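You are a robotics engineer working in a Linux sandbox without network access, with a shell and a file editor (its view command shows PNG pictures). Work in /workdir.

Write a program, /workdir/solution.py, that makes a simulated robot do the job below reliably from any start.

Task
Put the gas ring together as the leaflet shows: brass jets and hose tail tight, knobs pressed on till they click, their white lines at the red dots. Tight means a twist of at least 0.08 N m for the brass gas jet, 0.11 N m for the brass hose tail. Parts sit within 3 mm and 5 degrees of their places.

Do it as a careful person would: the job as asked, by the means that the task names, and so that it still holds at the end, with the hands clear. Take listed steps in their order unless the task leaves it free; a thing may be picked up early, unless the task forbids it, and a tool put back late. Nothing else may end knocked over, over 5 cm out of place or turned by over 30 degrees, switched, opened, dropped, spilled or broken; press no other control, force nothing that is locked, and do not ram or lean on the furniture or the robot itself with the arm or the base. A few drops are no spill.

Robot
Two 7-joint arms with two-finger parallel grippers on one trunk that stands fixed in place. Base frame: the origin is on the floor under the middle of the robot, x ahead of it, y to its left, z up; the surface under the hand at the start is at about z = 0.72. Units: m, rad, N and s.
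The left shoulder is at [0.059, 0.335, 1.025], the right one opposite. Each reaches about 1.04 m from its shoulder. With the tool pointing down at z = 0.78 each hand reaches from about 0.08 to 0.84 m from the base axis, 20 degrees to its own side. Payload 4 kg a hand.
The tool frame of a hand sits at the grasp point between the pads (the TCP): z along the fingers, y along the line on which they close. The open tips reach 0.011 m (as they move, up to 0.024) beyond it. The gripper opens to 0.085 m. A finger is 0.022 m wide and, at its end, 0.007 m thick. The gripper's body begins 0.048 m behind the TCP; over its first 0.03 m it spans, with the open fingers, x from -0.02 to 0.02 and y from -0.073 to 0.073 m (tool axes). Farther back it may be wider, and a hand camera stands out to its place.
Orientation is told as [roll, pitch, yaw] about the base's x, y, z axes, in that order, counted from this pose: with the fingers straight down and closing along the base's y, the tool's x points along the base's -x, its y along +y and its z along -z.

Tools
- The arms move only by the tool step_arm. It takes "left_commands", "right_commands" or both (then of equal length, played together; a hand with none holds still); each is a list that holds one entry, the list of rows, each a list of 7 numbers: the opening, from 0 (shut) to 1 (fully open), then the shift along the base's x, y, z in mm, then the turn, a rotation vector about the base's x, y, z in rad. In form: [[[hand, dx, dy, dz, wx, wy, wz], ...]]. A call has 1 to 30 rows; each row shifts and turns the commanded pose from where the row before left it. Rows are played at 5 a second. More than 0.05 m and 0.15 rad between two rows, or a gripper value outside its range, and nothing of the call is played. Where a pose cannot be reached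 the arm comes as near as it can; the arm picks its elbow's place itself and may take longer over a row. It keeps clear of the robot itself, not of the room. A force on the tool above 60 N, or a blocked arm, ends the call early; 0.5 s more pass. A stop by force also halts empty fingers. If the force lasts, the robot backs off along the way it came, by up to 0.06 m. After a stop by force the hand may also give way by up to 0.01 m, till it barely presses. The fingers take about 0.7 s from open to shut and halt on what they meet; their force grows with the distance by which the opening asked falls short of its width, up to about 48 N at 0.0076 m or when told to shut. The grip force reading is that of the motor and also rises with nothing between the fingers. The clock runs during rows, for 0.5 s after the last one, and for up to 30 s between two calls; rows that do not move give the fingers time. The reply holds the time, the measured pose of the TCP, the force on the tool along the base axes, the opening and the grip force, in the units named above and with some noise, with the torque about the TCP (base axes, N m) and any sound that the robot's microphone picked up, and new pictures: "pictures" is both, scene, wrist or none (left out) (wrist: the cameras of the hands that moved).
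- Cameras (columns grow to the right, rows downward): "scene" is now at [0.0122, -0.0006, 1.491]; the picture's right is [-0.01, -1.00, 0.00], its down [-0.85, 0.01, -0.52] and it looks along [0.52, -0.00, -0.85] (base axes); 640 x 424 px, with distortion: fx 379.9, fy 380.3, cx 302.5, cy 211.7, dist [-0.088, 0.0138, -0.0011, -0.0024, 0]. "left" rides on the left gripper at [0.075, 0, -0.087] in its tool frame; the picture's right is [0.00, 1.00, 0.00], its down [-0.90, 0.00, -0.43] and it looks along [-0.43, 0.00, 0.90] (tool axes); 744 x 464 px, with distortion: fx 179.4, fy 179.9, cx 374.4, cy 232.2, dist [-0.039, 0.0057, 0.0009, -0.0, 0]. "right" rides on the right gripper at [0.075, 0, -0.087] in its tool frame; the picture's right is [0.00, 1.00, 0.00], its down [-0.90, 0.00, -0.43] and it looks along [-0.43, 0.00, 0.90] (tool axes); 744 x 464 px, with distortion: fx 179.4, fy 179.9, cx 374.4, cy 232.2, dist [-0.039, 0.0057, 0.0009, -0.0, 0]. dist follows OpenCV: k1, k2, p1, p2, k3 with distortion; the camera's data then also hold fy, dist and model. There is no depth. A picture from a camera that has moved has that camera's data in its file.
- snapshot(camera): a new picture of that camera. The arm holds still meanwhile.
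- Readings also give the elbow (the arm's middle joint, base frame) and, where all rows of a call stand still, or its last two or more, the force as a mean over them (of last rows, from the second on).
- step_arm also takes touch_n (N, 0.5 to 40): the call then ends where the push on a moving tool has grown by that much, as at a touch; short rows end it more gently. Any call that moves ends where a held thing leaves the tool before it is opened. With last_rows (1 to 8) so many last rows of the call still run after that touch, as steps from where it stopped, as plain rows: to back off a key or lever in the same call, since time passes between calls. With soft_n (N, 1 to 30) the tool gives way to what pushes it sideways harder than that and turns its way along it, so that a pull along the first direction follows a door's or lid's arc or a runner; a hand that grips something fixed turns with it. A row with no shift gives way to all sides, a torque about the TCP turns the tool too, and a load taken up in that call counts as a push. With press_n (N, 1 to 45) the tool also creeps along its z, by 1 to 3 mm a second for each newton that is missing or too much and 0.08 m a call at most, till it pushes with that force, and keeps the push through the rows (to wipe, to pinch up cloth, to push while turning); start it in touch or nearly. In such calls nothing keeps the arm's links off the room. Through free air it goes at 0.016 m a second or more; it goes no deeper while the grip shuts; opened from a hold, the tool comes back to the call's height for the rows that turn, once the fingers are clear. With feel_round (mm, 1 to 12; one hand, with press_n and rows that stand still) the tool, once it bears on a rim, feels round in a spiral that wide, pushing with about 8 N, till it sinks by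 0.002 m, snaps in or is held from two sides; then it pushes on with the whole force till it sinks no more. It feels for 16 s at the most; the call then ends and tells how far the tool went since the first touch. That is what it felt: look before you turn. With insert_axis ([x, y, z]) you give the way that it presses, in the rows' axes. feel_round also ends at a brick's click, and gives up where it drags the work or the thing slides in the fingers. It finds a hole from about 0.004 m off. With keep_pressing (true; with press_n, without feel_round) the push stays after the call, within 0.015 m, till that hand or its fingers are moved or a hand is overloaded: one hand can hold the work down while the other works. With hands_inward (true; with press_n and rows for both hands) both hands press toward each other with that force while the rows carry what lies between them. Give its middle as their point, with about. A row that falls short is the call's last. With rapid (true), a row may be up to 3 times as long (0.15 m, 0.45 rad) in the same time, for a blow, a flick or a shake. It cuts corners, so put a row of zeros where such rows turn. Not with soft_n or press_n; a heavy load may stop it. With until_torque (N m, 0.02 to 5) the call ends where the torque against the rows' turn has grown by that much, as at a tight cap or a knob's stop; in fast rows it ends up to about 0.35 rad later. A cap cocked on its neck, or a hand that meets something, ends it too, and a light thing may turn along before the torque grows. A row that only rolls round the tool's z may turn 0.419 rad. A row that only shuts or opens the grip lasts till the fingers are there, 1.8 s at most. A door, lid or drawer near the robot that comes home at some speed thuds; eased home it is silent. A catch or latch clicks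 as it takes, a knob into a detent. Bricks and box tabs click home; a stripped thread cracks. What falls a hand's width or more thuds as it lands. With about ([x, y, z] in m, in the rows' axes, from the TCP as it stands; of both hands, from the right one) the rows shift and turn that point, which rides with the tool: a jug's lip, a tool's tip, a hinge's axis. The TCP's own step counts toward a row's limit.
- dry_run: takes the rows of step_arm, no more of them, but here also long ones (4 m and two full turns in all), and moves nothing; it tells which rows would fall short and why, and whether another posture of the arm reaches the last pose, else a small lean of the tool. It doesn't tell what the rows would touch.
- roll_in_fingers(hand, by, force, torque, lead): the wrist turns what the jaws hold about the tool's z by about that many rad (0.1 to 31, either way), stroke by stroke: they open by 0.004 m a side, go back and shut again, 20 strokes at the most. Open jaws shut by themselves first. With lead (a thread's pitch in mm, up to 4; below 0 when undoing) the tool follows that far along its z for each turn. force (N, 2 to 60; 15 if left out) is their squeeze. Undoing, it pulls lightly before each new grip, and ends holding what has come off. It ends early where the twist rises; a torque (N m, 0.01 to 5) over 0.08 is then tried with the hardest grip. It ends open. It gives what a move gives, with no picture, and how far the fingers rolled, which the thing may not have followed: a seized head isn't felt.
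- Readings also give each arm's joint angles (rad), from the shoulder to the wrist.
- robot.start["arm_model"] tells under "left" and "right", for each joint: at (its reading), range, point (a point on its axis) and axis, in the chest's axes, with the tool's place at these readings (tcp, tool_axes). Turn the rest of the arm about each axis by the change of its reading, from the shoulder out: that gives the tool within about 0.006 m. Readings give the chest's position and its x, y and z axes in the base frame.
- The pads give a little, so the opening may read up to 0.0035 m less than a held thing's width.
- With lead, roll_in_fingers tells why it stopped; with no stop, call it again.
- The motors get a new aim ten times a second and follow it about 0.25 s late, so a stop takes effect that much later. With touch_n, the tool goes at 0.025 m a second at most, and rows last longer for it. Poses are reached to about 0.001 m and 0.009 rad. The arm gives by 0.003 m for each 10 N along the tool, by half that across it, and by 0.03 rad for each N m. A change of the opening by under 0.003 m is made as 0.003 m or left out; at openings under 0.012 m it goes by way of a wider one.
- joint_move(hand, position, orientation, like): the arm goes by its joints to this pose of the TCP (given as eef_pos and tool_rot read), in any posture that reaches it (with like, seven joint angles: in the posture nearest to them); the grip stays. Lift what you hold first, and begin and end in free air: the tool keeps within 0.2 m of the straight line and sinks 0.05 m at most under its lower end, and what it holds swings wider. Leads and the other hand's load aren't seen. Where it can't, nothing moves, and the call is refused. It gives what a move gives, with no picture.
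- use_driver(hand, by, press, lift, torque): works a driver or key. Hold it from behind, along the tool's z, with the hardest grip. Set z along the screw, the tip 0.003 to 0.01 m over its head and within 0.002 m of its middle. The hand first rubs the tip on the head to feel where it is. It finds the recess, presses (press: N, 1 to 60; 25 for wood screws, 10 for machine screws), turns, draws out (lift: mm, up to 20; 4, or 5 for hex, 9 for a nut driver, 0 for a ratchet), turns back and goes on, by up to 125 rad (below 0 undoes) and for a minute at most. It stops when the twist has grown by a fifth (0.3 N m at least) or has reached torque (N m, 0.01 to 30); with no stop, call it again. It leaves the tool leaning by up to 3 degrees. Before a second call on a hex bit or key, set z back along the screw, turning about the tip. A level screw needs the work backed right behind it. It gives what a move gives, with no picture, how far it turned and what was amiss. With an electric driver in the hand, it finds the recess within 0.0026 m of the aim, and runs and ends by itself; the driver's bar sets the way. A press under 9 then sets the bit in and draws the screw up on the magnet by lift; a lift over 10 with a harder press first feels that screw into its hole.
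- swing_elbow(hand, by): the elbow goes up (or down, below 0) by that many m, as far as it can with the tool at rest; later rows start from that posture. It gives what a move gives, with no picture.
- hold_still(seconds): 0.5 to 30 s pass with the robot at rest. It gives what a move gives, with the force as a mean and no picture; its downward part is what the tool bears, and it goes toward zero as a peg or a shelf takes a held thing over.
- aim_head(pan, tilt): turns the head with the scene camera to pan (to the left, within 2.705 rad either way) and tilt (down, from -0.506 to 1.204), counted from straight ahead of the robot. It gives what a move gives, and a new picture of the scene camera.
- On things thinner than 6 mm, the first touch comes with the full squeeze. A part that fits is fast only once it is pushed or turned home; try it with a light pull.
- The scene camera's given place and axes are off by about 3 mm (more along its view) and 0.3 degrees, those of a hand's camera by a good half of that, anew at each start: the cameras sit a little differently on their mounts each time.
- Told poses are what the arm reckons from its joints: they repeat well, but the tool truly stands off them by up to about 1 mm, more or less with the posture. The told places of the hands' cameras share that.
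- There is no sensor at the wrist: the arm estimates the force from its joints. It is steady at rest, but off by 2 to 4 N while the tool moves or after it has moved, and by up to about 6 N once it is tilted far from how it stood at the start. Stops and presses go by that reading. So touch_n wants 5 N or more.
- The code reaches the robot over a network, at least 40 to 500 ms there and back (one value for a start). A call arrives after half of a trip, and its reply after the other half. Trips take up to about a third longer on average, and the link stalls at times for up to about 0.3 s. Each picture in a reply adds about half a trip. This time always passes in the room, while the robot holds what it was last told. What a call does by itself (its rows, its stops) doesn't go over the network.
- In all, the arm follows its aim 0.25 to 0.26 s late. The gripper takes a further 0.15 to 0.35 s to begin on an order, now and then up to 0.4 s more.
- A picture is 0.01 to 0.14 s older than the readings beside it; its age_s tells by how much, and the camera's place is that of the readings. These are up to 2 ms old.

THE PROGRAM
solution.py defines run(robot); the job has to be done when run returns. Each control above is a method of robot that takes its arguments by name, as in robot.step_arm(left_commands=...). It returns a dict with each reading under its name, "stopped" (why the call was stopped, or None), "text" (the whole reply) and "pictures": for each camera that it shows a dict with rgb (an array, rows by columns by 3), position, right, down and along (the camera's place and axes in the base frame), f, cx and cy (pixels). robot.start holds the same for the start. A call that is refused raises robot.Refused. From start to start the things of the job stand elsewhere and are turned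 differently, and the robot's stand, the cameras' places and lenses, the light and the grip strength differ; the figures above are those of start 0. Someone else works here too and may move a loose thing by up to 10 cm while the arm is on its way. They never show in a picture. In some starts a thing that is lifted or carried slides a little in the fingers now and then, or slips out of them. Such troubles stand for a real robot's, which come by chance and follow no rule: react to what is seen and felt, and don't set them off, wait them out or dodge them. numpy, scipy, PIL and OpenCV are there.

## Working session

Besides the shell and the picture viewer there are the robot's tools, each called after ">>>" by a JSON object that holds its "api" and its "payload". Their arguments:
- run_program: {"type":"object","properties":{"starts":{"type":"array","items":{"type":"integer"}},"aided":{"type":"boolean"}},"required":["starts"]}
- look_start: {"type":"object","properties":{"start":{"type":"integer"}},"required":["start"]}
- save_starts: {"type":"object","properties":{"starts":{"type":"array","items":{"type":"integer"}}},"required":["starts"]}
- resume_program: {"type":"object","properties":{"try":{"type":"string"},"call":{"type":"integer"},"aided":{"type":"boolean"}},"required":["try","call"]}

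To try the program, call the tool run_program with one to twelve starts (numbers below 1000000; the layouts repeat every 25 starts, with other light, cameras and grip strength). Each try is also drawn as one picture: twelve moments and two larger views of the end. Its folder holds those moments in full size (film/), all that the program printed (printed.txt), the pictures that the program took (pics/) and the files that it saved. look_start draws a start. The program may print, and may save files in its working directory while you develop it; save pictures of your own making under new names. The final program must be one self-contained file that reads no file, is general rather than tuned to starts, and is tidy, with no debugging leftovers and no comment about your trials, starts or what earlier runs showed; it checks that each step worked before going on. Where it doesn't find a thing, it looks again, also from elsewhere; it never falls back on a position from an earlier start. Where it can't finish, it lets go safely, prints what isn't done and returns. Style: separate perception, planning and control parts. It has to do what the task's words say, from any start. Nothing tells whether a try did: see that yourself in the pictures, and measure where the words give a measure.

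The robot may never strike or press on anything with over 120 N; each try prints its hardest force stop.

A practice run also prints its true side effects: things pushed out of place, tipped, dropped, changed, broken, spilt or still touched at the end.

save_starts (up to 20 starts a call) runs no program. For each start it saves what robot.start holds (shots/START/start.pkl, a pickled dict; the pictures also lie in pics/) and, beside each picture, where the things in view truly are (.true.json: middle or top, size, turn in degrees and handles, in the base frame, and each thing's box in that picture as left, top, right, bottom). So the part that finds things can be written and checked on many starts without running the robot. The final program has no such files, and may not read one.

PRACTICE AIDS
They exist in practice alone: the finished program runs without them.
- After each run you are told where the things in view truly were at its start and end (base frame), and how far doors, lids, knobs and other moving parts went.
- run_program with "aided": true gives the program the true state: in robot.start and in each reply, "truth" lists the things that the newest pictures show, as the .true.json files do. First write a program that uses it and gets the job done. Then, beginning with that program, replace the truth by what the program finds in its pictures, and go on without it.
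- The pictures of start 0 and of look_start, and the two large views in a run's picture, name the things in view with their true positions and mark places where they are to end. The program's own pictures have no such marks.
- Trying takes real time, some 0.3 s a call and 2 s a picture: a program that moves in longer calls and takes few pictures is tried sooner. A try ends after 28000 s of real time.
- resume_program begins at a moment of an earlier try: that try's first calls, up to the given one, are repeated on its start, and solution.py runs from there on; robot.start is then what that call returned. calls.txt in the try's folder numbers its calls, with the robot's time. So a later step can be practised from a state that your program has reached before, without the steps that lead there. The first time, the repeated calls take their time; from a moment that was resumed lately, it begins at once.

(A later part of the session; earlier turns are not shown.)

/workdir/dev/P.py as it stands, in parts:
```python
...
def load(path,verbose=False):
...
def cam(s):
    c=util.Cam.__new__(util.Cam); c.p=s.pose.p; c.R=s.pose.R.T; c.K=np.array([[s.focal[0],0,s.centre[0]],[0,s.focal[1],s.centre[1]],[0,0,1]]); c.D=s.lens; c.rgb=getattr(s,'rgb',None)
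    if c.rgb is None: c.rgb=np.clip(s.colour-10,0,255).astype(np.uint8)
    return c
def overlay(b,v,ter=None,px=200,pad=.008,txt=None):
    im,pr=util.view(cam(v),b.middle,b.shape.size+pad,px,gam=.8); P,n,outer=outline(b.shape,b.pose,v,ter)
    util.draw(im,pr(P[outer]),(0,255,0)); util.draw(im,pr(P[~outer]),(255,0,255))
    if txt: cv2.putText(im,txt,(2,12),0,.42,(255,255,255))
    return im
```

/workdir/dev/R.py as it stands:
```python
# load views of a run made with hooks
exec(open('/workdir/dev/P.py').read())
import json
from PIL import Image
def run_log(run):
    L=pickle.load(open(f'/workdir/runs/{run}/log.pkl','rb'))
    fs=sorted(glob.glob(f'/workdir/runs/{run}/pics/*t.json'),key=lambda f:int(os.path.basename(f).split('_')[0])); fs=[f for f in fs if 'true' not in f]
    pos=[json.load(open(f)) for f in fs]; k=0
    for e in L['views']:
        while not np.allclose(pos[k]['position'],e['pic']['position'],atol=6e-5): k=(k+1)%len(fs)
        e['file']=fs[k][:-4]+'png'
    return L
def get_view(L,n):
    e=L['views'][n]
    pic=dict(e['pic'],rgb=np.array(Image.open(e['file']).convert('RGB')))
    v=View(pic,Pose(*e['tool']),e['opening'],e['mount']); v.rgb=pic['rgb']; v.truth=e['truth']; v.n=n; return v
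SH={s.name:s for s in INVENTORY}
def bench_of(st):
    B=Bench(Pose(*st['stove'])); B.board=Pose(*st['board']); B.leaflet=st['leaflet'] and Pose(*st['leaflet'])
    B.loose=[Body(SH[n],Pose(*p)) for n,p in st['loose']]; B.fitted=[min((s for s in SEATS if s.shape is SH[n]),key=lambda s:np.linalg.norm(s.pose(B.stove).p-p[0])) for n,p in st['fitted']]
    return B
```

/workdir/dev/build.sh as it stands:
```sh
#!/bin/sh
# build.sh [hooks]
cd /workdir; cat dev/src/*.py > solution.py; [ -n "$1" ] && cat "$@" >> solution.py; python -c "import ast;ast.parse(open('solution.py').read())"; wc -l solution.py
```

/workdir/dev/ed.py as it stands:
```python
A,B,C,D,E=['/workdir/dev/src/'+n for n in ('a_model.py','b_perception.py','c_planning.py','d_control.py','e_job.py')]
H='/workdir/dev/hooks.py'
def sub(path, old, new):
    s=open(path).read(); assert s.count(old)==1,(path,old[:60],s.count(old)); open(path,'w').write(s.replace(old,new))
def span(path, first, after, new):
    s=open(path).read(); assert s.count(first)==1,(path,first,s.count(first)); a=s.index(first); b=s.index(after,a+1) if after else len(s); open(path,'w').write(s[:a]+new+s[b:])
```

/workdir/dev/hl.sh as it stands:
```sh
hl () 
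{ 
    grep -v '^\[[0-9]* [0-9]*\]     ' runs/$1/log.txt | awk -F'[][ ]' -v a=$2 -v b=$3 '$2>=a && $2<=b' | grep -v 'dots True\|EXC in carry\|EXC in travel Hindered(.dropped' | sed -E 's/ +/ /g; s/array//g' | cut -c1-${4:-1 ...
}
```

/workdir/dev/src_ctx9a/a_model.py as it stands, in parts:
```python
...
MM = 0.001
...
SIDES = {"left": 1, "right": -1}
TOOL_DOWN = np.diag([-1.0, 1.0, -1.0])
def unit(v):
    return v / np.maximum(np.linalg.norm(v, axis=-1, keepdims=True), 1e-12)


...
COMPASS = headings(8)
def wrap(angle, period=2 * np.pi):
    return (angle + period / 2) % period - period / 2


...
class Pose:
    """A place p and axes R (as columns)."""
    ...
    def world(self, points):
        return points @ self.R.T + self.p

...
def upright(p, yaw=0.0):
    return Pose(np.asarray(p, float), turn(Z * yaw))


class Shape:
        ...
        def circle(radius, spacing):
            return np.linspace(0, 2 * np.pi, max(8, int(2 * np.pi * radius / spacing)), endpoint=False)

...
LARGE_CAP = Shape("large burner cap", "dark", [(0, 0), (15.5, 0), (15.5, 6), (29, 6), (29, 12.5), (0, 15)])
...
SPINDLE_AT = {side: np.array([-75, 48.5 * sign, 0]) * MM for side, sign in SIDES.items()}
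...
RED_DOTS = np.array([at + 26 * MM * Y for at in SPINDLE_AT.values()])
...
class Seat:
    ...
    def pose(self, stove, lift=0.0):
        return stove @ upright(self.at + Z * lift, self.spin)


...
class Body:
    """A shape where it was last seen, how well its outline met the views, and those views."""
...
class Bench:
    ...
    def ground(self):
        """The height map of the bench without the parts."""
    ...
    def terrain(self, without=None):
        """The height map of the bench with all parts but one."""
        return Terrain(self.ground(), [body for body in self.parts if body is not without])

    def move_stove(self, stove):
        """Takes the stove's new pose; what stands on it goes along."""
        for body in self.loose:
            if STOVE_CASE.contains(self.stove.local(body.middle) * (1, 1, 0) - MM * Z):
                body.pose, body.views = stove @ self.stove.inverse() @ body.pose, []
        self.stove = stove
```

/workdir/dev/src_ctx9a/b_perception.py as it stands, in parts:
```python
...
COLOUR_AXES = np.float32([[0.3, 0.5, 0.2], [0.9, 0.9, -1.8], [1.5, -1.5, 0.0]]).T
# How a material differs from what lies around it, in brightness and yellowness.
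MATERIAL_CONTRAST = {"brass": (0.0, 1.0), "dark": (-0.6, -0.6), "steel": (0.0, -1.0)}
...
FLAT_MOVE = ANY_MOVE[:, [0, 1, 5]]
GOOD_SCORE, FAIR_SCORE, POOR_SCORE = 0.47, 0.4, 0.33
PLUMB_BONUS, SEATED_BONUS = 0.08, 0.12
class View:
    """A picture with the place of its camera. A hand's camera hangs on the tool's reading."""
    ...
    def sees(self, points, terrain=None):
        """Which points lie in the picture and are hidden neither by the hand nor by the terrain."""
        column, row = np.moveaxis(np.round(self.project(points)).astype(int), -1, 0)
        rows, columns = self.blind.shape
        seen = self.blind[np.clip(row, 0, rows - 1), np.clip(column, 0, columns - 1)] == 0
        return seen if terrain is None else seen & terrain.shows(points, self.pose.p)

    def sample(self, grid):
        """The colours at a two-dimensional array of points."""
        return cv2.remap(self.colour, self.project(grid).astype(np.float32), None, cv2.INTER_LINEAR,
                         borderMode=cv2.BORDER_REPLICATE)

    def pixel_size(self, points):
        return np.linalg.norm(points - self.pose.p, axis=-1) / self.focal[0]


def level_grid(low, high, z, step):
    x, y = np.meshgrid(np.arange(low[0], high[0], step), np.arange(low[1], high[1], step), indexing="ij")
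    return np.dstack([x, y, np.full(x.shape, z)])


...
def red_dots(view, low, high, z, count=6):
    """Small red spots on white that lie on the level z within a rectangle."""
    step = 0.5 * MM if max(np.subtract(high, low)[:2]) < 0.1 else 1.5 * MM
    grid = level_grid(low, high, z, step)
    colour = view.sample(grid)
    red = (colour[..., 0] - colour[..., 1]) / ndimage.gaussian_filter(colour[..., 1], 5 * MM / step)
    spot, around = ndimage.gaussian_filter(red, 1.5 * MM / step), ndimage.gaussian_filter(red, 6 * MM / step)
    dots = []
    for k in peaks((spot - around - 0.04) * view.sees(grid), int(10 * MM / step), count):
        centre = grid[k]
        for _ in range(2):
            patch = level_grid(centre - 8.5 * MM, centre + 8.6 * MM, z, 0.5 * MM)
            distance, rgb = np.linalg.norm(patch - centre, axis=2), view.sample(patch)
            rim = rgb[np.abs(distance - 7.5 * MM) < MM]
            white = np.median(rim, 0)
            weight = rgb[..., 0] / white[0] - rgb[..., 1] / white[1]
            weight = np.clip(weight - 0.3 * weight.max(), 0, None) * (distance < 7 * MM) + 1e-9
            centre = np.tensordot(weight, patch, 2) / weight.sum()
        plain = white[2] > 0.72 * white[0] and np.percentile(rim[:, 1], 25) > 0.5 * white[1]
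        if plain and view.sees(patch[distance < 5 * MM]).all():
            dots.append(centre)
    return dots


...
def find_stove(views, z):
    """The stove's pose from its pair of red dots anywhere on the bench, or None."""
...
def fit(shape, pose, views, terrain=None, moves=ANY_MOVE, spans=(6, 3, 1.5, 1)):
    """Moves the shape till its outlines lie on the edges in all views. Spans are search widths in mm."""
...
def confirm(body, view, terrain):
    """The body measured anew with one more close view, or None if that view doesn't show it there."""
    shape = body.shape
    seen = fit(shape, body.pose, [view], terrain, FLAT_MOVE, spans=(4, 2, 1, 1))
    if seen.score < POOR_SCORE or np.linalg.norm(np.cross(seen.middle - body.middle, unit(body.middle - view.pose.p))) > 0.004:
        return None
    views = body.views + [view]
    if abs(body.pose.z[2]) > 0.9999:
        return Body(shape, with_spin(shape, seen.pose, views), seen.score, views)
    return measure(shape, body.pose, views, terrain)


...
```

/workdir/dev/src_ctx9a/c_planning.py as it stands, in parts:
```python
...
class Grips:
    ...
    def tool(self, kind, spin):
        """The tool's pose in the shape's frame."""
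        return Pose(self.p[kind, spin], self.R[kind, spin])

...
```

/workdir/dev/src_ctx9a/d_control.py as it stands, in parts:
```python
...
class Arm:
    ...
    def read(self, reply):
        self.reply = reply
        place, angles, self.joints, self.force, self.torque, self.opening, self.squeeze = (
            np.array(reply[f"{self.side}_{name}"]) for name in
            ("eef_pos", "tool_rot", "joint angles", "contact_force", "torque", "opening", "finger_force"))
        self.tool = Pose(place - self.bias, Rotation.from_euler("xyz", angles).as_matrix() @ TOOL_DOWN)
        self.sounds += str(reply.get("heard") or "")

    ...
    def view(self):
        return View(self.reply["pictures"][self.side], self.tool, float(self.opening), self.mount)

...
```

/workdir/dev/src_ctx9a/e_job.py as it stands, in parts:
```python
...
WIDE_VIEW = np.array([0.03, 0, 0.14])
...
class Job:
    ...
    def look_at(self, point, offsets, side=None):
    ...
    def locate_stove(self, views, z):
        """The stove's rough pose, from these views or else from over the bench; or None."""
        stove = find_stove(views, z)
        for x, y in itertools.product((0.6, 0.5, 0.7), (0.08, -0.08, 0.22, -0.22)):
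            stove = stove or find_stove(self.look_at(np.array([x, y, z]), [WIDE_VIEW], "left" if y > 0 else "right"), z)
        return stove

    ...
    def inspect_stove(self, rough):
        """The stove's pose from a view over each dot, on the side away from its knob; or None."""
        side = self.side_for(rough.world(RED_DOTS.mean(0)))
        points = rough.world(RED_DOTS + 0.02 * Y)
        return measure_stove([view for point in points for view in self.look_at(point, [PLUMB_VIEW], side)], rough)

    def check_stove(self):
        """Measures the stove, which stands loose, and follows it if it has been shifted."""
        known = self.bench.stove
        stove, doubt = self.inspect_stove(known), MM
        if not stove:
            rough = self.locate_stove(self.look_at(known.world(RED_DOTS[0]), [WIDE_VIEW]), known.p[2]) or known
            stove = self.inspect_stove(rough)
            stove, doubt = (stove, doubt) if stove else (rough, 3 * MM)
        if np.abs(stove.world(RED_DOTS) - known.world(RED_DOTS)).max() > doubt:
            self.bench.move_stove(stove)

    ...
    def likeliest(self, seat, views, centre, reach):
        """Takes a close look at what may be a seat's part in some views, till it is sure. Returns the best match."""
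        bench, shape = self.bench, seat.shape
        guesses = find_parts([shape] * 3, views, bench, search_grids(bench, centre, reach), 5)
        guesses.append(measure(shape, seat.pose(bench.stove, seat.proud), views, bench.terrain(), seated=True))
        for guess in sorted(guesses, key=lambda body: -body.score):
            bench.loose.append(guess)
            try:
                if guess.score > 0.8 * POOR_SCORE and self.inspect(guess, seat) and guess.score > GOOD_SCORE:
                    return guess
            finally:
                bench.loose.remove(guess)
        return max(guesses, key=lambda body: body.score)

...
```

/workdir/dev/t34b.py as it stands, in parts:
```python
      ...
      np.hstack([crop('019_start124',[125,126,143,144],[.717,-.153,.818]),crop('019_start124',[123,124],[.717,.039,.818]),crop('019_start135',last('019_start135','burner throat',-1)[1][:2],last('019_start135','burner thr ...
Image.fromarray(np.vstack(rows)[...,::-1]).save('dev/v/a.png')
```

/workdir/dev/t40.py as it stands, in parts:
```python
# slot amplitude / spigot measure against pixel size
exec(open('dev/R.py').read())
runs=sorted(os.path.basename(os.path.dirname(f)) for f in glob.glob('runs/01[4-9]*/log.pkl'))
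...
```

```bash
cd /workdir; cat > /tmp/t.py <<'EOF'
exec(open('dev/R.py').read())
L=run_log('020_start151'); st=Pose(*L['states'][0]['stove'])
tiles=[]
for n in (140,141,142,143,144,156,179,180):
    v=get_view(L,n); c=st.world(RED_DOTS.mean(0))
    g=level_grid(c-(.05,.11,0),c+(.05,.11,0),c[2],.5*MM)
    im=np.clip(v.sample(g)-10,0,255).astype(np.uint8)
    for d in red_dots(v,v.pose.p-.35,v.pose.p+.35,c[2],12):
        k=((d-g[0,0])[:2]/(.5*MM)).astype(int); cv2.circle(im,(int(k[1]),int(k[0])),14,(0,255,0),1)
    im=np.ascontiguousarray(im[::-1,::-1]); cv2.putText(im,str(n),(2,12),0,.45,(0,0,255)); tiles.append(im)
cv2.imwrite('dev/v/a.png',np.vstack([np.hstack(tiles[k:k+2]) for k in range(0,8,2)])[...,::-1])
EOF
python /tmp/t.py
```

```text
(no output)
```

View /workdir/dev/v/a.png

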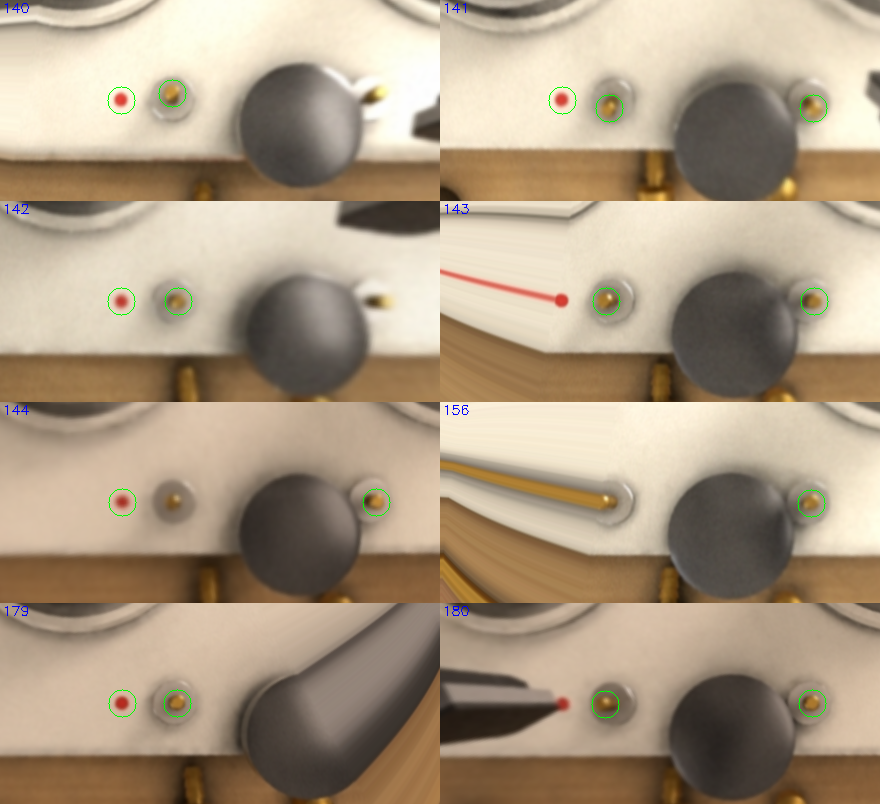

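```bash
cd /workdir; cat > dev/t41.py <<'EOF'
# red dot detection on logged views: hits at the dots, at the spindles, elsewhere
exec(open('dev/R.py').read())
import collections
runs=sorted(os.path.basename(os.path.dirname(f)) for f in glob.glob('runs/0[12][07-9]*/log.pkl'))
C=collections.Counter()
for run in runs[int(sys.argv[1])::2]:
    L=run_log(run)
    if not L['states']: continue
    B=bench_of(L['states'][0]); st=B.stove; ter=B.ground(); D=st.world(RED_DOTS); S=st.world(np.array(list(SPINDLE_AT.values())))
    for n in [*range(14),17,18,26,27]:
        v=get_view(L,n); ds=red_dots(v,v.pose.p-.35,v.pose.p+.35,st.p[2],12); kind='start' if n<2 else 'cal' if n<14 else 'sweep'
        for p in D:
            if v.sees(p+.008*COMPASS,ter).all(): C[kind,'dot',any(np.linalg.norm(d-p)<.006 for d in ds)]+=1
        for d in ds:
            if np.linalg.norm(D-d,axis=1).min()>=.006: C[kind,'spindle' if np.linalg.norm(S-d,axis=1).min()<.015 else 'other',True]+=1
print(sorted(C.items()))
EOF
(python dev/t41.py 0 & python dev/t41.py 1; wait)
cat > /tmp/e.py <<'EOF'
exec(open('/workdir/dev/ed.py').read())
sub(B,'''    red = (colour[..., 0] - colour[..., 1]) / ndimage''','''    red = colour @ REDDER_THAN_BRASS / ndimage''')
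sub(B,'''# How a material differs''','''REDDER_THAN_BRASS = np.float32([1, -2, 1])
# How a material differs''')
EOF
python /tmp/e.py; echo after; (python dev/t41.py 0 & python dev/t41.py 1; wait)
```

```text
[(('cal', 'dot', True), 288), (('cal', 'other', True), 148), (('cal', 'spindle', True), 230), (('start', 'dot', False), 6), (('start', 'dot', True), 36), (('start', 'other', True), 4), (('start', 'spindle', True), 9), (('sweep', 'dot', True), 13), (('sweep', 'other', True), 80), (('sweep', 'spindle', True), 4)]
after
[(('cal', 'dot', True), 288), (('cal', 'other', True), 243), (('start', 'dot', False), 1), (('start', 'dot', True), 41), (('start', 'other', True), 10), (('sweep', 'dot', True), 13), (('sweep', 'other', True), 15)]Traceback (most recent call last):
  File "/workdir/dev/t41.py", line 7, in <module>
    L=run_log(run)
  File "<string>", line 9, in run_log
TypeError: list indices must be integers or slices, not str
Traceback (most recent call last):
  File "/workdir/dev/t41.py", line 7, in <module>
    L=run_log(run)
  File "<string>", line 9, in run_log
TypeError: list indices must be integers or slices, not str
```

```bash
cd /workdir; sed -i "s#runs/0\[12\]\[07-9\]\*/log.pkl')#runs/01[5-9]*/log.pkl')+glob.glob('runs/02*/log.pkl')#" dev/t41.py; cat > /tmp/t.py <<'EOF'
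exec(open('dev/R.py').read())
import collections
runs=sorted(os.path.basename(os.path.dirname(f)) for f in glob.glob('runs/01[5-9]*/log.pkl')+glob.glob('runs/02*/log.pkl'))
C=collections.defaultdict(list)
for run in runs[int(sys.argv[1])::2]:
    L=run_log(run)
    if not L['states']: continue
    B=bench_of(L['states'][0]); st=B.stove; D=st.world(RED_DOTS)
    for n in [0,1,3,6,9,12,17,18,26,27]:
        v=get_view(L,n)
        for d in red_dots(v,v.pose.p-.35,v.pose.p+.35,st.p[2],12):
            patch=level_grid(d-8.5*MM,d+8.6*MM,d[2],.5*MM); r=np.linalg.norm(patch-d,axis=2); rgb=v.sample(patch); white=np.median(rgb[np.abs(r-7.5*MM)<MM],0)
            C['start' if n<2 else 'near',bool(np.linalg.norm(D-d,axis=1).min()<.006)].append((rgb[r<2*MM].mean(0)/white)@REDDER_THAN_BRASS)
for k in sorted(C): print(k,len(C[k]),np.percentile(C[k],(0,5,50,95,100)).round(3))
EOF
(python /tmp/t.py 0 > /tmp/a0.txt & python /tmp/t.py 1 > /tmp/a1.txt; wait); cat /tmp/a0.txt /tmp/a1.txt
```

```text
('near', False) 84 [-0.98 -0.14  0.07  0.12  0.26]
('near', True) 158 [0.27 0.35 0.47 0.55 0.57]
('start', False) 18 [-0.06 -0.03  0.03  0.13  0.14]
('start', True) 54 [0.05 0.07 0.12 0.19 0.2 ]
('near', False) 135 [-0.21 -0.04  0.07  0.16  0.18]
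('near', True) 166 [0.28 0.34 0.47 0.56 0.59]
('start', False) 44 [-0.03 -0.    0.07  0.12  0.18]
('start', True) 60 [0.06 0.07 0.1  0.17 0.2 ]
```

```bash
cd /workdir; cat > /tmp/e.py <<'EOF'
exec(open('/workdir/dev/ed.py').read())
sub(B,'''        if plain and view.sees(patch''','''        vivid = rgb[distance < 2 * MM].mean(0) / white @ REDDER_THAN_BRASS > (0.2 if view.pixel_size(centre) < 1.3 * MM else 0.04)
        if plain and vivid and view.sees(patch''')
EOF
python /tmp/e.py; (python dev/t41.py 0 > /tmp/a0.txt & python dev/t41.py 1 > /tmp/a1.txt; wait); cat /tmp/a0.txt /tmp/a1.txt
cat > dev/t42.py <<'EOF'
# first guess of the stove from the start pictures
exec(open('dev/R.py').read())
out=[]
for d in sorted(glob.glob('shots/*/start.pkl')):
    s=pickle.load(open(d,'rb'))
    V=[View(s['pictures'][h],Pose(np.array(s[h+'_eef_pos']),Rotation.from_euler('xyz',s[h+'_tool_rot']).as_matrix()@TOOL_DOWN),s[h+'_opening']) for h in SIDES]
    st=find_stove(V,.772); out.append((d.split('/')[1],st and (round(st.p[0]*1000),round(st.p[1]*1000),round(np.degrees(st.yaw)))))
for f in sorted(glob.glob('runs/01[5-9]*/log.pkl')+glob.glob('runs/02*/log.pkl')):
    run=f.split('/')[1]; L=run_log(run); st=find_stove([get_view(L,0),get_view(L,1)],.772); out.append((run[9:],st and (round(st.p[0]*1000),round(st.p[1]*1000),round(np.degrees(st.yaw)))))
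print(len(out),[o for o in out if not o[1] or abs(o[1][0]-693)>6 or abs(wrap(o[1][1]-43,50))>6 or abs(o[1][2])>3])
EOF
python dev/t42.py
```

```text
[(('cal', 'dot', True), 408), (('cal', 'other', True), 98), (('start', 'dot', False), 4), (('start', 'dot', True), 53), (('start', 'other', True), 9), (('sweep', 'dot', True), 22), (('sweep', 'other', True), 13)]
[(('cal', 'dot', True), 432), (('cal', 'other', True), 143), (('start', 'dot', False), 1), (('start', 'dot', True), 56), (('start', 'other', True), 40), (('sweep', 'dot', True), 22), (('sweep', 'other', True), 25)]
64 [('16', None), ('22', None), ('26', None), ('3', None), ('111', None), ('124', None), ('135', None), ('160', None)]
```

```bash
cd /workdir; cat > /tmp/e.py <<'EOF'
exec(open('/workdir/dev/ed.py').read())
span(E,'''        stove, doubt = self.inspect_stove(known), MM''','''            self.bench.move_stove(stove)''','''        stove = self.inspect_stove(known)
        if not stove:
            rough = self.locate_stove(self.look_at(known.world(RED_DOTS[0]), [WIDE_VIEW]), known.p[2])
            stove = rough and self.inspect_stove(rough)
        if stove and np.abs(stove.world(RED_DOTS) - known.world(RED_DOTS)).max() > MM:
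''')
EOF
python /tmp/e.py; grep -n -A12 "def check_stove" dev/src/e_job.py; source dev/hl.sh; for r in 144 145 149 153 160; do echo == $r; hl 020_start$r 35 2000 150 | grep 'FOUND\|EXC\|STOP\|plan.*None\|SWEEP\|measure_stove None\|inspect False\|confirm.*None' | sed -E 's/yaw -?[0-9.]+ //g; s/z \[.*//' ; done
```

```text
109:    def check_stove(self):
110-        """Measures the stove, which stands loose, and follows it if it has been shifted."""
111-        known = self.bench.stove
112-        stove = self.inspect_stove(known)
113-        if not stove:
114-            rough = self.locate_stove(self.look_at(known.world(RED_DOTS[0]), [WIDE_VIEW]), known.p[2])
115-            stove = rough and self.inspect_stove(rough)
116-        if stove and np.abs(stove.world(RED_DOTS) - known.world(RED_DOTS)).max() > MM:
117-            self.bench.move_stove(stove)
118-
119-    # ------------------------------------------------------------ looking for the parts
120-
121-    def sweep(self, yaw):
== 144
[80 260] FOUND burner throat [819.7 120.5 741.3] tilt 80 score 0.54 TRUE err [-0.3 -0.5 1.3] tilt 80 
[128 396] FOUND burner throat [716.9 -54.4 795.3] tilt 0 score 0.54 TRUE err [-0.1 -0.4 0.3] tilt 0 
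[176 525] FOUND large flame crown [711.6 77.9 788.4] tilt 20 score 0.64 TRUE err [ 0.6 -0.1 0.4] tilt 21 
[209 610] FOUND small flame crown [737.4 18.1 782.1] tilt 172 score 0.63 TRUE err [ 0.4 -0.9 0.1] tilt 171 
[291 827] FOUND large burner cap [717.2 138.8 822.8] tilt 0 score 0.48 TRUE err [ 0.2 -0.2 0.8] tilt 0 
[339 944] inspect False [145, 146, 147, 148] small burner cap [707.9 91. 829.5] tilt 0 score 0.20 TRUE err [ 0.9 154. 1.5] tilt 0 
[341 950] FOUND small burner cap [707.1 -63.1 828.8] tilt 0 score 0.51 TRUE err [ 0.1 -0.1 0.8] tilt 0 
[390 1082] FOUND pan support [717.3 140.9 805.3] tilt 0 score 0.54 TRUE err [ 0.3 -0.1 0.3] tilt 0 
[436 1201] FOUND pan support [716.9 -54.3 805.3] tilt 0 score 0.54 TRUE err [-0.1 -0.3 0.3] tilt 0 
== 145
[69 212] STOP stopped in row 5 (left hand): the held thing left the tool; the commanded pose is now the measured one
[80 240] FOUND burner throat [834.8 314.9 741.4] tilt 80 score 0.67 TRUE err [-0.2 -0.1 0.4] tilt 80 
[130 363] FOUND burner throat [730.9 -79.3 800.8] tilt 25 score 0.56 TRUE err [-0.1 0.7 0.8] tilt 25 
[179 480] FOUND large flame crown [715.2 75.8 788. ] tilt 161 score 0.60 TRUE err [ 0.2 -0.2 0. ] tilt 160 
[199 529] inspect False [92, 93, 94, 95] large flame crown [630.1 41.7 801.5] tilt 70 score 0.24 TRUE err [-17.9 -18.3 23.5] tilt 0 yaw -179.0
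[205 545] FOUND large flame crown [648.1 59.7 778.2] tilt 0 score 0.63 TRUE err [ 0.1 -0.3 0.2] tilt 0 
[236 618] FOUND small flame crown [670.4 10.3 782.2] tilt 9 score 0.62 TRUE err [-0.6 0.3 1.2] tilt 9 
[273 705] FOUND large burner cap [685.4 168.6 802.9] tilt 61 score 0.47 TRUE err [-0.6 0.6 -0.1] tilt 61 
[325 824] inspect False [149, 150, 151, 152] small burner cap [683.1 99.7 797.6] tilt 92 score 0.20 TRUE err [-33.9 152.7 -24.4] tilt 0 yaw 113
[325 824] SWEEP
[347 881] FOUND small burner cap [716.8 -53.3 822.7] tilt 0 score 0.49 TRUE err [-0.2 -0.3 0.7] tilt 0 
[401 1018] FOUND pan support [715.3 139.2 804.6] tilt 0 score 0.54 TRUE err [-0.7 0.2 -0.4] tilt 0 
[440 1097] STOP stopped in row 9 (right hand): the held thing left the tool; the commanded pose is now the measured one
[449 1129] FOUND pan support [ 723.6 -208.8 763.2] tilt 0 score 0.61 TRUE err [-0.4 0.2 0.2] tilt 0 
== 149
[58 180] STOP stopped in row 4 (right hand): the held thing left the tool; the commanded pose is now the measured one
[58 180] EXC in travel Hindered('stopped in row 4 (right hand): the held thing left the tool; the commanded pose is now the
[67 204] FOUND drip ring [ 567.5 -434.8 737.4] tilt 0 score 0.64 TRUE err [ 0.5 -0.8 0.4] tilt 0 
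[99 286] FOUND burner throat [697.1 25.4 799.4] tilt 57 score 0.53 TRUE err [ 0.1 -0.6 -0.6] tilt 56 
[149 400] FOUND burner throat [ 854. -288. 741.3] tilt 81 score 0.64 TRUE err [-0. -0. 0.3] tilt 80 
[182 482] FOUND large flame crown [706.6 -35.3 785.3] tilt 14 score 0.64 TRUE err [-0.4 -0.3 -0.7] tilt 15 
[218 573] FOUND small flame crown [710.4 -91.6 787.2] tilt 23 score 0.68 TRUE err [ 0.4 -0.6 0.2] tilt 25 
[256 660] inspect False [126, 127, 128, 129] large burner cap [ 725.6 -112.7 802.2] tilt 69 score 0.27 TRUE err [ 9.6 -152.7 -19.8] tilt 0 yaw 
[256 660] SWEEP
[277 713] FOUND large burner cap [716.2 39.9 822.4] tilt 0 score 0.52 TRUE err [ 0.2 -0.1 0.4] tilt 0 
[279 721] confirm view 150 None moved None
[288 742] FOUND large burner cap [715.9 39.8 822.4] tilt 0 score 0.47 TRUE err [-0.1 -0.2 0.4] tilt 0 
[338 858] FOUND small burner cap [ 647.2 -195.2 782.1] tilt 170 score 0.55 TRUE err [ 0.2 -0.2 0.1] tilt 171 
[360 912] inspect False [183, 184, 185, 186] small burner cap [620.1 -56.9 794.1] tilt 75 score 0.16 TRUE err [23.1 19.1 15.1] tilt 0 yaw -58.0
[366 927] FOUND small burner cap [597. -76.9 779.4] tilt 0 score 0.59 TRUE err [ 0. -0.9 0.4] tilt 0 
[399 1013] FOUND pan support [708.9 75.3 812.8] tilt 8 score 0.58 TRUE err [-0.1 -0.7 -0.2] tilt 8 
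[416 1049] confirm view 212 None moved None
[431 1084] inspect False [221, 222, 223, 224] large burner cap [725.7 1. 793.7] tilt 62 score 0.34 TRUE err [ 7.7 -42. -28.3] tilt 0 z 
[435 1094] inspect False [225, 226, 227, 228] large burner cap [ 721.8 -118.3 793.2] tilt 43 score 0.29 TRUE err [ 3.8 -161.3 -28.8] tilt 0 yaw
[439 1103] inspect False [229, 230, 231, 232] large burner cap [706.2 81.5 797.9] tilt 72 score 0.28 TRUE err [-11.8 38.5 -24.1] tilt 0 yaw 31.0
[439 1103] SWEEP
[462 1161] FOUND large burner cap [717.3 43.2 821.7] tilt 5 score 0.50 TRUE err [-0.7 0.2 -0.3] tilt 0 
[487 1216] STOP stopped in row 2 (left hand): it sank and bears again, or is held from two sides; the commanded pose is now th
[527 1324] FOUND pan support [ 724.2 -273.5 790.4] tilt 25 score 0.62 TRUE err [ 0.2 -0.5 -0.6] tilt 26 
== 153
[80 225] FOUND burner throat [820.9 157.6 743.5] tilt 17 score 0.50 TRUE err [0.9 0.6 0.5] tilt 18 
[112 303] FOUND burner throat [717.7 -54.3 795.3] tilt 0 score 0.51 TRUE err [0.7 0.7 0.3] tilt 0 
[159 408] FOUND large flame crown [706. 68.5 786.6] tilt 16 score 0.64 TRUE err [0. 0.5 0.6] tilt 17 
[188 472] FOUND small flame crown [712.9 36.4 778.3] tilt 0 score 0.61 TRUE err [-0.1 0.4 0.3] tilt 0 
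[238 574] FOUND large burner cap [718.4 140.2 822.8] tilt 0 score 0.53 TRUE err [0.4 0.2 0.8] tilt 0 
[284 664] FOUND small burner cap [ 688.1 -130.6 779.8] tilt 0 score 0.52 TRUE err [0.1 0.4 0.8] tilt 0 
[325 766] FOUND pan support [716.9 140.1 805.3] tilt 0 score 0.54 TRUE err [-0.1 0.1 0.3] tilt 0 
[371 863] FOUND pan support [716.2 -51.9 804.4] tilt 0 score 0.52 TRUE err [ 0.2 1.1 -0.6] tilt 0 
== 160
[59 176] STOP stopped in row 4 (right hand): the held thing left the tool; the commanded pose is now the measured one
[59 176] EXC in travel Hindered('stopped in row 4 (right hand): the held thing left the tool; the commanded pose is now the
[68 198] FOUND drip ring [ 542. -316.7 738.6] tilt 0 score 0.62 TRUE err [-0. -0.7 1.6] tilt 0 
[104 284] FOUND burner throat [723.4 155.8 801.9] tilt 64 score 0.54 TRUE err [0.4 0.8 1.9] tilt 63 
[155 406] inspect False [76, 77, 78, 79] burner throat [916.2 91. 781.1] tilt 134 score 0.24 TRUE err [199.2 -99. -13.9] tilt 0 
[159 417] inspect False [80, 81, 82, 83] burner throat [ 687.6 -213.4 793.9] tilt 94 score 0.23 TRUE err [-143.4 77.6 52.9] tilt 80 z
[159 417] SWEEP
[183 478] FOUND burner throat [ 831.6 -290.6 741.9] tilt 80 score 0.64 TRUE err [0.6 0.4 0.9] tilt 80 
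[231 602] FOUND large flame crown [704.6 96.2 779.1] tilt 0 score 0.60 TRUE err [-0.4 0.2 1.1] tilt 0 
[265 678] FOUND small flame crown [698.4 65.7 786.2] tilt 163 score 0.61 TRUE err [-0.6 -0.3 1.2] tilt 161 
[321 810] inspect False [160, 161, 162, 163] large burner cap [704.8 36.5 804.7] tilt 67 score 0.32 TRUE err [ -15.2 -153.5 -17.3] tilt 0 yaw 1
[325 820] inspect False [164, 165, 166, 167] large burner cap [704.6 229.1 797.2] tilt 66 score 0.30 TRUE err [-15.4 39.1 -24.8] tilt 0 yaw 16.
[325 820] SWEEP
[353 888] inspect False [190, 191, 192, 193] large burner cap [816.4 511.3 762.5] tilt 58 score 0.33 TRUE err [ 96.4 321.3 -59.5] tilt 0 yaw 16
[357 896] inspect False [194, 195, 196, 197] large burner cap [803. 412.8 751.3] tilt 49 score 0.31 TRUE err [ 83. 222.8 -70.7] tilt 0 yaw 16.0
[362 910] inspect False [198, 199, 200, 201] large burner cap [ 780. -293.4 753.9] tilt 58 score 0.30 TRUE err [ 60. -483.4 -68.1] tilt 0 yaw 1
[362 910] FOUND large burner cap [719. 190.5 825.2] tilt 3 score 0.46 TRUE err [-1. 0.5 3.2] tilt 0 
[409 1010] FOUND small burner cap [654.7 -56.9 780.6] tilt 0 score 0.53 TRUE err [-0.3 0.1 1.6] tilt 0 
[448 1111] FOUND pan support [714.8 204.3 809.7] tilt 3 score 0.56 TRUE err [-0.2 0.3 0.7] tilt 3 
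[499 1228] FOUND pan support [716.5 -4.2 806.1] tilt 0 score 0.54 TRUE err [-0.5 -0.2 1.1] tilt 0 
```

```bash
cd /workdir; source dev/hl.sh; hl 020_start149 244 296 175 | grep -v 'sits_on' | head -40; echo; hl 020_start149 399 500 175 | grep -v sits_on | head -50
```

```text
[244 629] SEARCH left large burner cap [716.5 39.8 847.9]
[248 638] find_parts 1 of 3
[248 638] large burner cap [ 725.6 -112.7 802.2] tilt 69 yaw 14 score 0.36 TRUE err [ 9.6 -152.7 
[252 649] inspect True [122, 123, 124, 125] large burner cap [716. 39.7 822.4] tilt 0 yaw -1 score 0.44 TRUE err [ 0. -0.3 0.4] tilt 0 yaw 87.0 z [0.815, 0.83]
[256 660] inspect False [126, 127, 128, 129] large burner cap [ 725.6 -112.7 802.2] tilt 69 yaw 14 score 0.27 TRUE err [ 9.6 -152.7 -19.8] tilt 0 yaw 87.0 z [0.815, 0.83]
[256 660] SWEEP
[275 702] find_parts 2 of 3
[275 702] large burner cap [801.1 302.2 748.4] tilt 48 yaw -3 score 0.34 TRUE err [ 85.1 262.2 -73.6
[275 702] large burner cap [ 776.6 -425.7 748.1] tilt 48 yaw 4 score 0.33 TRUE err [ 60.6 -465.7 
[277 713] inspect True [148, 149] large burner cap [716.2 39.9 822.4] tilt 0 yaw -2 score 0.52 TRUE err [ 0.2 -0.1 0.4] tilt 0 yaw 87.0 z [0.815, 0.83]
[277 713] FOUND large burner cap [716.2 39.9 822.4] tilt 0 yaw -2 score 0.52 TRUE err [ 0.2 -0.1 0.4] tilt 0 yaw 87.0 z [0.815, 0.83]
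[277 713] plan large burner cap ('left', 58, 10, 10, (([630.3, -57. , 771.9]), 0))
[279 721] confirm view 150 None moved None
[282 726] SEARCH left large burner cap [716.2 39.9 822.4]
[286 736] find_parts 2 of 3
[286 736] large burner cap [ 698.1 -115.5 799.6] tilt 72 yaw -4 score 0.39 TRUE err [ -17.9 -155.5 
[286 736] large burner cap [733.5 0.3 807.6] tilt 70 yaw -5 score 0.34 TRUE err [ 17.5 -39.7 -14.4
[288 742] inspect True [155, 156] large burner cap [715.9 39.8 822.4] tilt 0 yaw 0 score 0.47 TRUE err [-0.1 -0.2 0.4] tilt 0 yaw 87.0 z [0.815, 0.83]
[288 742] FOUND large burner cap [715.9 39.8 822.4] tilt 0 yaw 0 score 0.47 TRUE err [-0.1 -0.2 0.4] tilt 0 yaw 87.0 z [0.815, 0.83]
[288 742] plan large burner cap ('left', 58, 10, 10, (([630.3, -57. , 771.9]), 0))
[289 746] confirm view 157 large burner cap [718.2 40.7 822.4] tilt 0 yaw -1 score 0.39 TRUE err [2.2 0.7 0.4] tilt 0 yaw 87.0 z [0.815, 0.83] moved [2.3 0.9 0. ]

[399 1013] inspect True [203, 204, 205, 206] pan support [708.9 75.3 812.8] tilt 8 yaw 155 score 0.58 TRUE err [-0.1 -0.7 -0.2] tilt 8 yaw 110.0 z [0.769, 0.857] spinerr -0
[399 1013] FOUND pan support [708.9 75.3 812.8] tilt 8 yaw 155 score 0.58 TRUE err [-0.1 -0.7 -0.2] tilt 8 yaw 110.0 z [0.769, 0.857] spinerr -0
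[399 1013] plan pan support ('left', 6, 8, 0, (([620.3, 243. , 729.9]), 0))
[400 1018] confirm view 207 pan support [709. 75.3 812.8] tilt 8 yaw 155 score 0.59 TRUE err [ 0. -0.7 -0.2] tilt 8 yaw 110.0 z [0.769, 0.857] spinerr -0 moved [ 0.1 -0. -0. ]
[409 1035] deliver True off [0.3 0.5 0. ] o 0.006
[413 1042] inspect True [208, 209] pan support [620.8 243.2 762.9] tilt 0 yaw -179 score 0.62 TRUE err [-0.2 0.2 -0.1] tilt 0 yaw 135.0 z [0.73, 0.796] spinerr 1
[413 1042] RECHECK ['left large burner cap', 'right small burner cap']
[413 1042] ===== left large burner cap
[415 1047] inspect True [210, 211] large burner cap [717.7 42.6 822.4] tilt 0 yaw 1 score 0.50 TRUE err [-0.3 -0.4 0.4] tilt 0 yaw 31.0 z [0.815, 0.83]
[415 1047] plan large burner cap ('left', 58, 10, 10, 'seat')
[416 1049] confirm view 212 None moved None
[419 1054] SEARCH left large burner cap [717.7 42.6 822.4]
[423 1063] find_parts 3 of 3
[423 1063] large burner cap [725.5 1.1 796. ] tilt 62 yaw 7 score 0.35 TRUE err [ 7.5 -41.9 -26. ]
[423 1063] large burner cap [ 721.8 -118.3 793.2] tilt 43 yaw -5 score 0.34 TRUE err [ 3.8 -161.3 
[423 1063] large burner cap [706.2 81.5 797.9] tilt 72 yaw 8 score 0.33 TRUE err [-11.8 38.5 -24.1]
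[427 1074] inspect True [217, 218, 219, 220] large burner cap [716.7 41.8 825.2] tilt 5 yaw 1 score 0.43 TRUE err [-1.3 -1.2 3.2] tilt 0 yaw 31.0 z [0.815, 0.83]
[431 1084] inspect False [221, 222, 223, 224] large burner cap [725.7 1. 793.7] tilt 62 yaw 5 score 0.34 TRUE err [ 7.7 -42. -28.3] tilt 0 yaw 31.0 z [0.815, 0.83]
[435 1094] inspect False [225, 226, 227, 228] large burner cap [ 721.8 -118.3 793.2] tilt 43 yaw -5 score 0.29 TRUE err [ 3.8 -161.3 -28.8] tilt 0 yaw 31.0 z [0.815, 0.83]
[439 1103] inspect False [229, 230, 231, 232] large burner cap [706.2 81.5 797.9] tilt 72 yaw 8 score 0.28 TRUE err [-11.8 38.5 -24.1] tilt 0 yaw 31.0 z [0.815, 0.83]
[439 1103] SWEEP
[458 1146] find_parts 1 of 3
[458 1146] large burner cap [650. 284.1 750.6] tilt 44 yaw -6 score 0.37 TRUE err [-68. 241.1 -71.4
[462 1161] inspect True [251, 252, 253, 254] large burner cap [717.3 43.2 821.7] tilt 5 yaw 2 score 0.50 TRUE err [-0.7 0.2 -0.3] tilt 0 yaw 31.0 z [0.815, 0.83]
[462 1161] FOUND large burner cap [717.3 43.2 821.7] tilt 5 yaw 2 score 0.50 TRUE err [-0.7 0.2 -0.3] tilt 0 yaw 31.0 z [0.815, 0.83]
[462 1161] plan large burner cap ('left', 58, 13, 10, (([630.3, -57. , 771.9]), 0))
[464 1171] confirm view 255 large burner cap [717.4 43.1 822.1] tilt 3 yaw 2 score 0.47 TRUE err [-0.6 0.1 0.1] tilt 0 yaw 31.0 z [0.815, 0.83] moved [ 0.1 -0.2 0.3]
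[473 1189] deliver True off [ 0.6 -0.3 0.4] o 0.0573
[477 1195] inspect True [256, 257] large burner cap [630.4 -57.6 779.4] tilt 0 yaw -89 score 0.47 TRUE err [-0.6 -0.6 0.4] tilt 0 yaw -58.0 z [0.772, 0.787]
[477 1195] plan large burner cap ('left', 58, 10, 10, 'seat')
[478 1198] confirm view 258 large burner cap [630.2 -57. 779.4] tilt 0 yaw -89 score 0.50 TRUE err [-0.8 0. 0.4] tilt 0 yaw -58.0 z [0.772, 0.787] moved [-0.2 0.6 0. ]
[487 1216] STOP stopped in row 2 (left hand): it sank and bears again, or is held from two sides; the commanded pose is now th
[487 1216] deliver True off [-1.5 2.8 -0.1] o 0.0573
[491 1223] inspect True [259, 260] large burner cap [715.7 42. 822.4] tilt 0 yaw -75 score 0.51 TRUE err [-0.3 -0. 0.4] tilt 0 yaw -45.0 z [0.815, 0.83]
[491 1223] ===== right small burner cap
[496 1235] inspect True [261, 262, 263, 264] small burner cap [ 717.3 -154.8 822.4] tilt 0 yaw 0 score 0.42 TRUE err [ 0.3 -0.8 0.4] tilt 0 yaw -43.0 z [0.815, 0.83]
[496 1235] recheck done
[496 1235] plan pan support ('left', 6, 0, 0, 'seat')
[498 1242] confirm view 265 pan support [620.8 243.4 762.9] tilt 0 yaw -180 score 0.62 TRUE err [-0.2 0.4 -0.1] tilt 0 yaw 135.0 z [0.73, 0.796] spinerr 0 moved [-0.1 0.1 0. ]
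```

```bash
cd /workdir; cat > /tmp/t.py <<'EOF'
exec(open('dev/R.py').read())
L=run_log('020_start149'); tiles=[]
for n,p in ((150,(716.2,39.9,814.9)),(157,(715.9,39.8,814.9)),(212,(717.7,42.6,814.9)),(122,(716,39.8,814.9)),(123,(716,39.8,814.9))):
    v=get_view(L,n); st=[s for s in L['states'] if s['call']<=L['views'][n]['call']][-1]; B=bench_of(st); B.fitted=[s for s in B.fitted if s.shape is not LARGE_CAP]; B.loose=[b for b in B.loose if b.shape is not LARGE_CAP]; ter=B.terrain()
    pose=upright(np.array(p)/1000)
    for spans in ((4,2,1,1),(2,1,1)):
        b=fit(LARGE_CAP,pose,[v],ter,FLAT_MOVE,spans=spans); print(n,spans,round(b.score,2),(b.pose.p-pose.p)*1000)
    tiles.append(np.vstack([overlay(Body(LARGE_CAP,pose),v,ter,230),util.view(cam(v),pose.world(LARGE_CAP.middle),LARGE_CAP.size+.008,230,gam=.8)[0]]))
cv2.imwrite('dev/v/a.png',np.hstack(tiles)[...,::-1])
EOF
python /tmp/t.py; grep -h 'confirm view.*None' runs/01[3-9]*/log.txt runs/02*/log.txt | wc -l;  grep -h 'confirm view' runs/01[3-9]*/log.txt runs/02*/log.txt | grep -o 'score [0-9.]*' | sort | uniq -c | head -12 | tr '\n' ' '
```

```text
150 (4, 2, 1, 1) 0.3 [1.58 0.5  0.  ]
150 (2, 1, 1) 0.32 [1.65 0.36 0.  ]
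157 (4, 2, 1, 1) 0.4 [2.35 0.9  0.  ]
157 (2, 1, 1) 0.39 [2.32 0.9  0.  ]
212 (4, 2, 1, 1) 0.3 [1.13 0.11 0.  ]
212 (2, 1, 1) 0.3 [ 0.93 -0.13  0.  ]
122 (4, 2, 1, 1) 0.36 [ 2.23 -0.04  0.  ]
122 (2, 1, 1) 0.34 [ 2.06 -0.09  0.  ]
123 (4, 2, 1, 1) 0.56 [ 0.2  -0.31  0.  ]
123 (2, 1, 1) 0.56 [ 0.21 -0.32  0.  ]
23
      2 score 0.39       2 score 0.40       3 score 0.41       6 score 0.42       4 score 0.43       5 score 0.44      11 score 0.45      12 score 0.46      23 score 0.47      17 score 0.48      18 score 0.49      26 score 0.50 
```

View /workdir/dev/v/a.png

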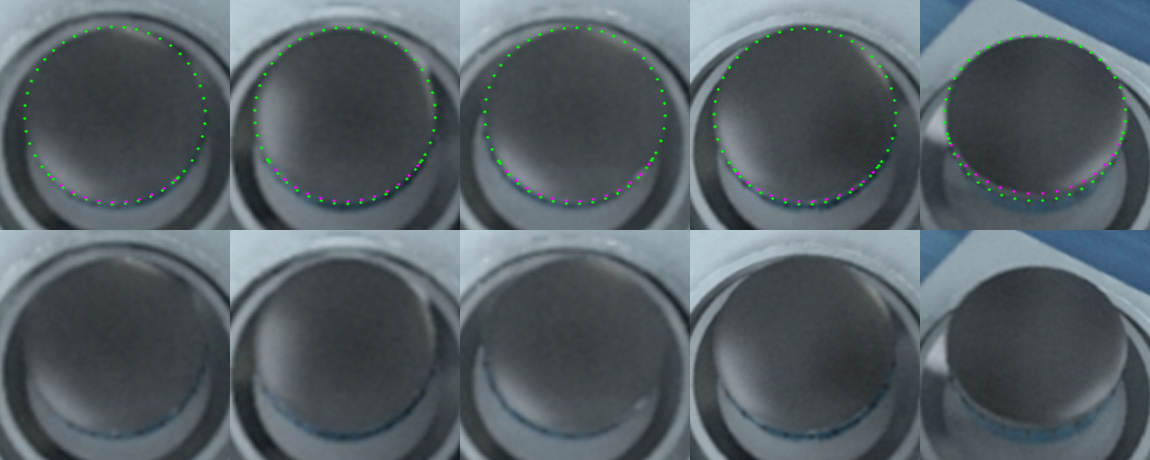

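```bash
cd /workdir; cat > /tmp/e.py <<'EOF'
exec(open('/workdir/dev/ed.py').read())
sub(B,'GOOD_SCORE, FAIR_SCORE, POOR_SCORE = 0.47, 0.4, 0.33','GOOD_SCORE, FAIR_SCORE, POOR_SCORE, FAINT_SCORE = 0.47, 0.4, 0.33, 0.265')
span(B,'''    if seen.score < POOR_SCORE or np.linalg''','''    views = body.views + [view]''','''    sideways = np.linalg.norm(np.cross(seen.middle - body.middle, unit(body.middle - view.pose.p)))
    if seen.score < FAINT_SCORE or sideways > 0.004:
        return None
    if seen.score < FAIR_SCORE:
        return body
''')
sub(E,'guess.score > 0.8 * POOR_SCORE and','guess.score > FAINT_SCORE and')
EOF
python /tmp/e.py; grep -n -A16 "^def confirm" dev/src/b_perception.py; grep -h 'confirm view.*None' runs/01[3-9]*/log.txt runs/02*/log.txt /dev/null -H | cut -c6-60
```

```text
367:def confirm(body, view, terrain):
368-    """The body measured anew with one more close view, or None if that view doesn't show it there."""
369-    shape = body.shape
370-    seen = fit(shape, body.pose, [view], terrain, FLAT_MOVE, spans=(4, 2, 1, 1))
371-    sideways = np.linalg.norm(np.cross(seen.middle - body.middle, unit(body.middle - view.pose.p)))
372-    if seen.score < FAINT_SCORE or sideways > 0.004:
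373-        return None
374-    if seen.score < FAIR_SCORE:
375-        return body
376-    views = body.views + [view]
377-    if abs(body.pose.z[2]) > 0.9999:
378-        return Body(shape, with_spin(shape, seen.pose, views), seen.score, views)
379-    return measure(shape, body.pose, views, terrain)
380-
381-
382-# ---------------------------------------------------------------- finding parts
383-
014_start46/log.txt:[48 161] confirm view 37 None moved
014_start46/log.txt:[164 426] confirm view 58 None move
014_start46/log.txt:[169 445] confirm view 61 None move
015_start106/log.txt:[351 808] confirm view 78 None mov
016_start104/log.txt:[223 598] confirm view 100 None mo
016_start104/log.txt:[471 1237] confirm view 204 None m
016_start104/log.txt:[526 1375] confirm view 228 None m
016_start107/log.txt:[220 516] confirm view 123 None mo
016_start107/log.txt:[268 606] confirm view 140 None mo
016_start107/log.txt:[338 756] confirm view 182 None mo
016_start107/log.txt:[484 1060] confirm view 236 None m
016_start108/log.txt:[196 488] confirm view 97 None mov
016_start108/log.txt:[597 1402] confirm view 284 None m
016_start109/log.txt:[51 152] confirm view 37 None move
017_start100/log.txt:[273 629] confirm view 56 None mov
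017_start134/log.txt:[340 730] confirm view 76 None mov
017_start137/log.txt:[345 846] confirm view 76 None mov
019_start143/log.txt:[178 465] confirm view 81 None mov
019_start143/log.txt:[436 1072] confirm view 241 None m
019_start143/log.txt:[557 1376] confirm view 346 None m
019_start143/log.txt:[613 1518] confirm view 393 None m
020_start149/log.txt:[279 721] confirm view 150 None mo
020_start149/log.txt:[416 1049] confirm view 212 None m
```

```bash
cd /workdir; cat > /tmp/t.py <<'EOF'
exec(open('dev/R.py').read())
import re
for run,n in (('014_start46',37),('015_start106',78),('016_start109',37),('017_start100',56),('017_start134',76),('017_start137',76)):
    L=run_log(run); v=get_view(L,n); st=[s for s in L['states'] if s['call']<L['views'][n]['call']][-1]; B=bench_of(st)
    b=min(B.loose,key=lambda b:np.linalg.norm(b.middle-v.tool.world(.06*Z)))
    s=fit(b.shape,b.pose,[v],B.terrain(without=b),FLAT_MOVE,spans=(4,2,1,1)); t=min((t for t in v.truth if b.shape.name in t['name'] and 'size' in t),key=lambda t:np.linalg.norm(b.middle-t['centre']))
    print(run,b.shape.name,round(s.score,2),((s.middle-b.middle)*1000).round(1),'truly moved',((t['centre']-b.middle)*1000).round())
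EOF
python /tmp/t.py
```

```text
014_start46 hose tail 0.24 [ 1.9 -0.7  0. ] truly moved [73. 23. 43.]
015_start106 burner throat 0.12 [-3.2 -2.9  0. ] truly moved [-31.  53.  -1.]
016_start109 hose tail 0.19 [-2.9 -2.7  0. ] truly moved [ 65. -19.  43.]
017_start100 knob 0.11 [4.6 0.5 0. ] truly moved [-22.  39.  -1.]
017_start134 knob 0.11 [0.5 3.4 0. ] truly moved [-2. 92. -0.]
017_start137 burner throat 0.15 [0.5 0.1 0. ] truly moved [  7. -62.  -1.]
```

```bash
cd /workdir; cp -r dev/src dev/src_ctx9b; dev/build.sh dev/hooks.py
```

```text
2044 solution.py
```

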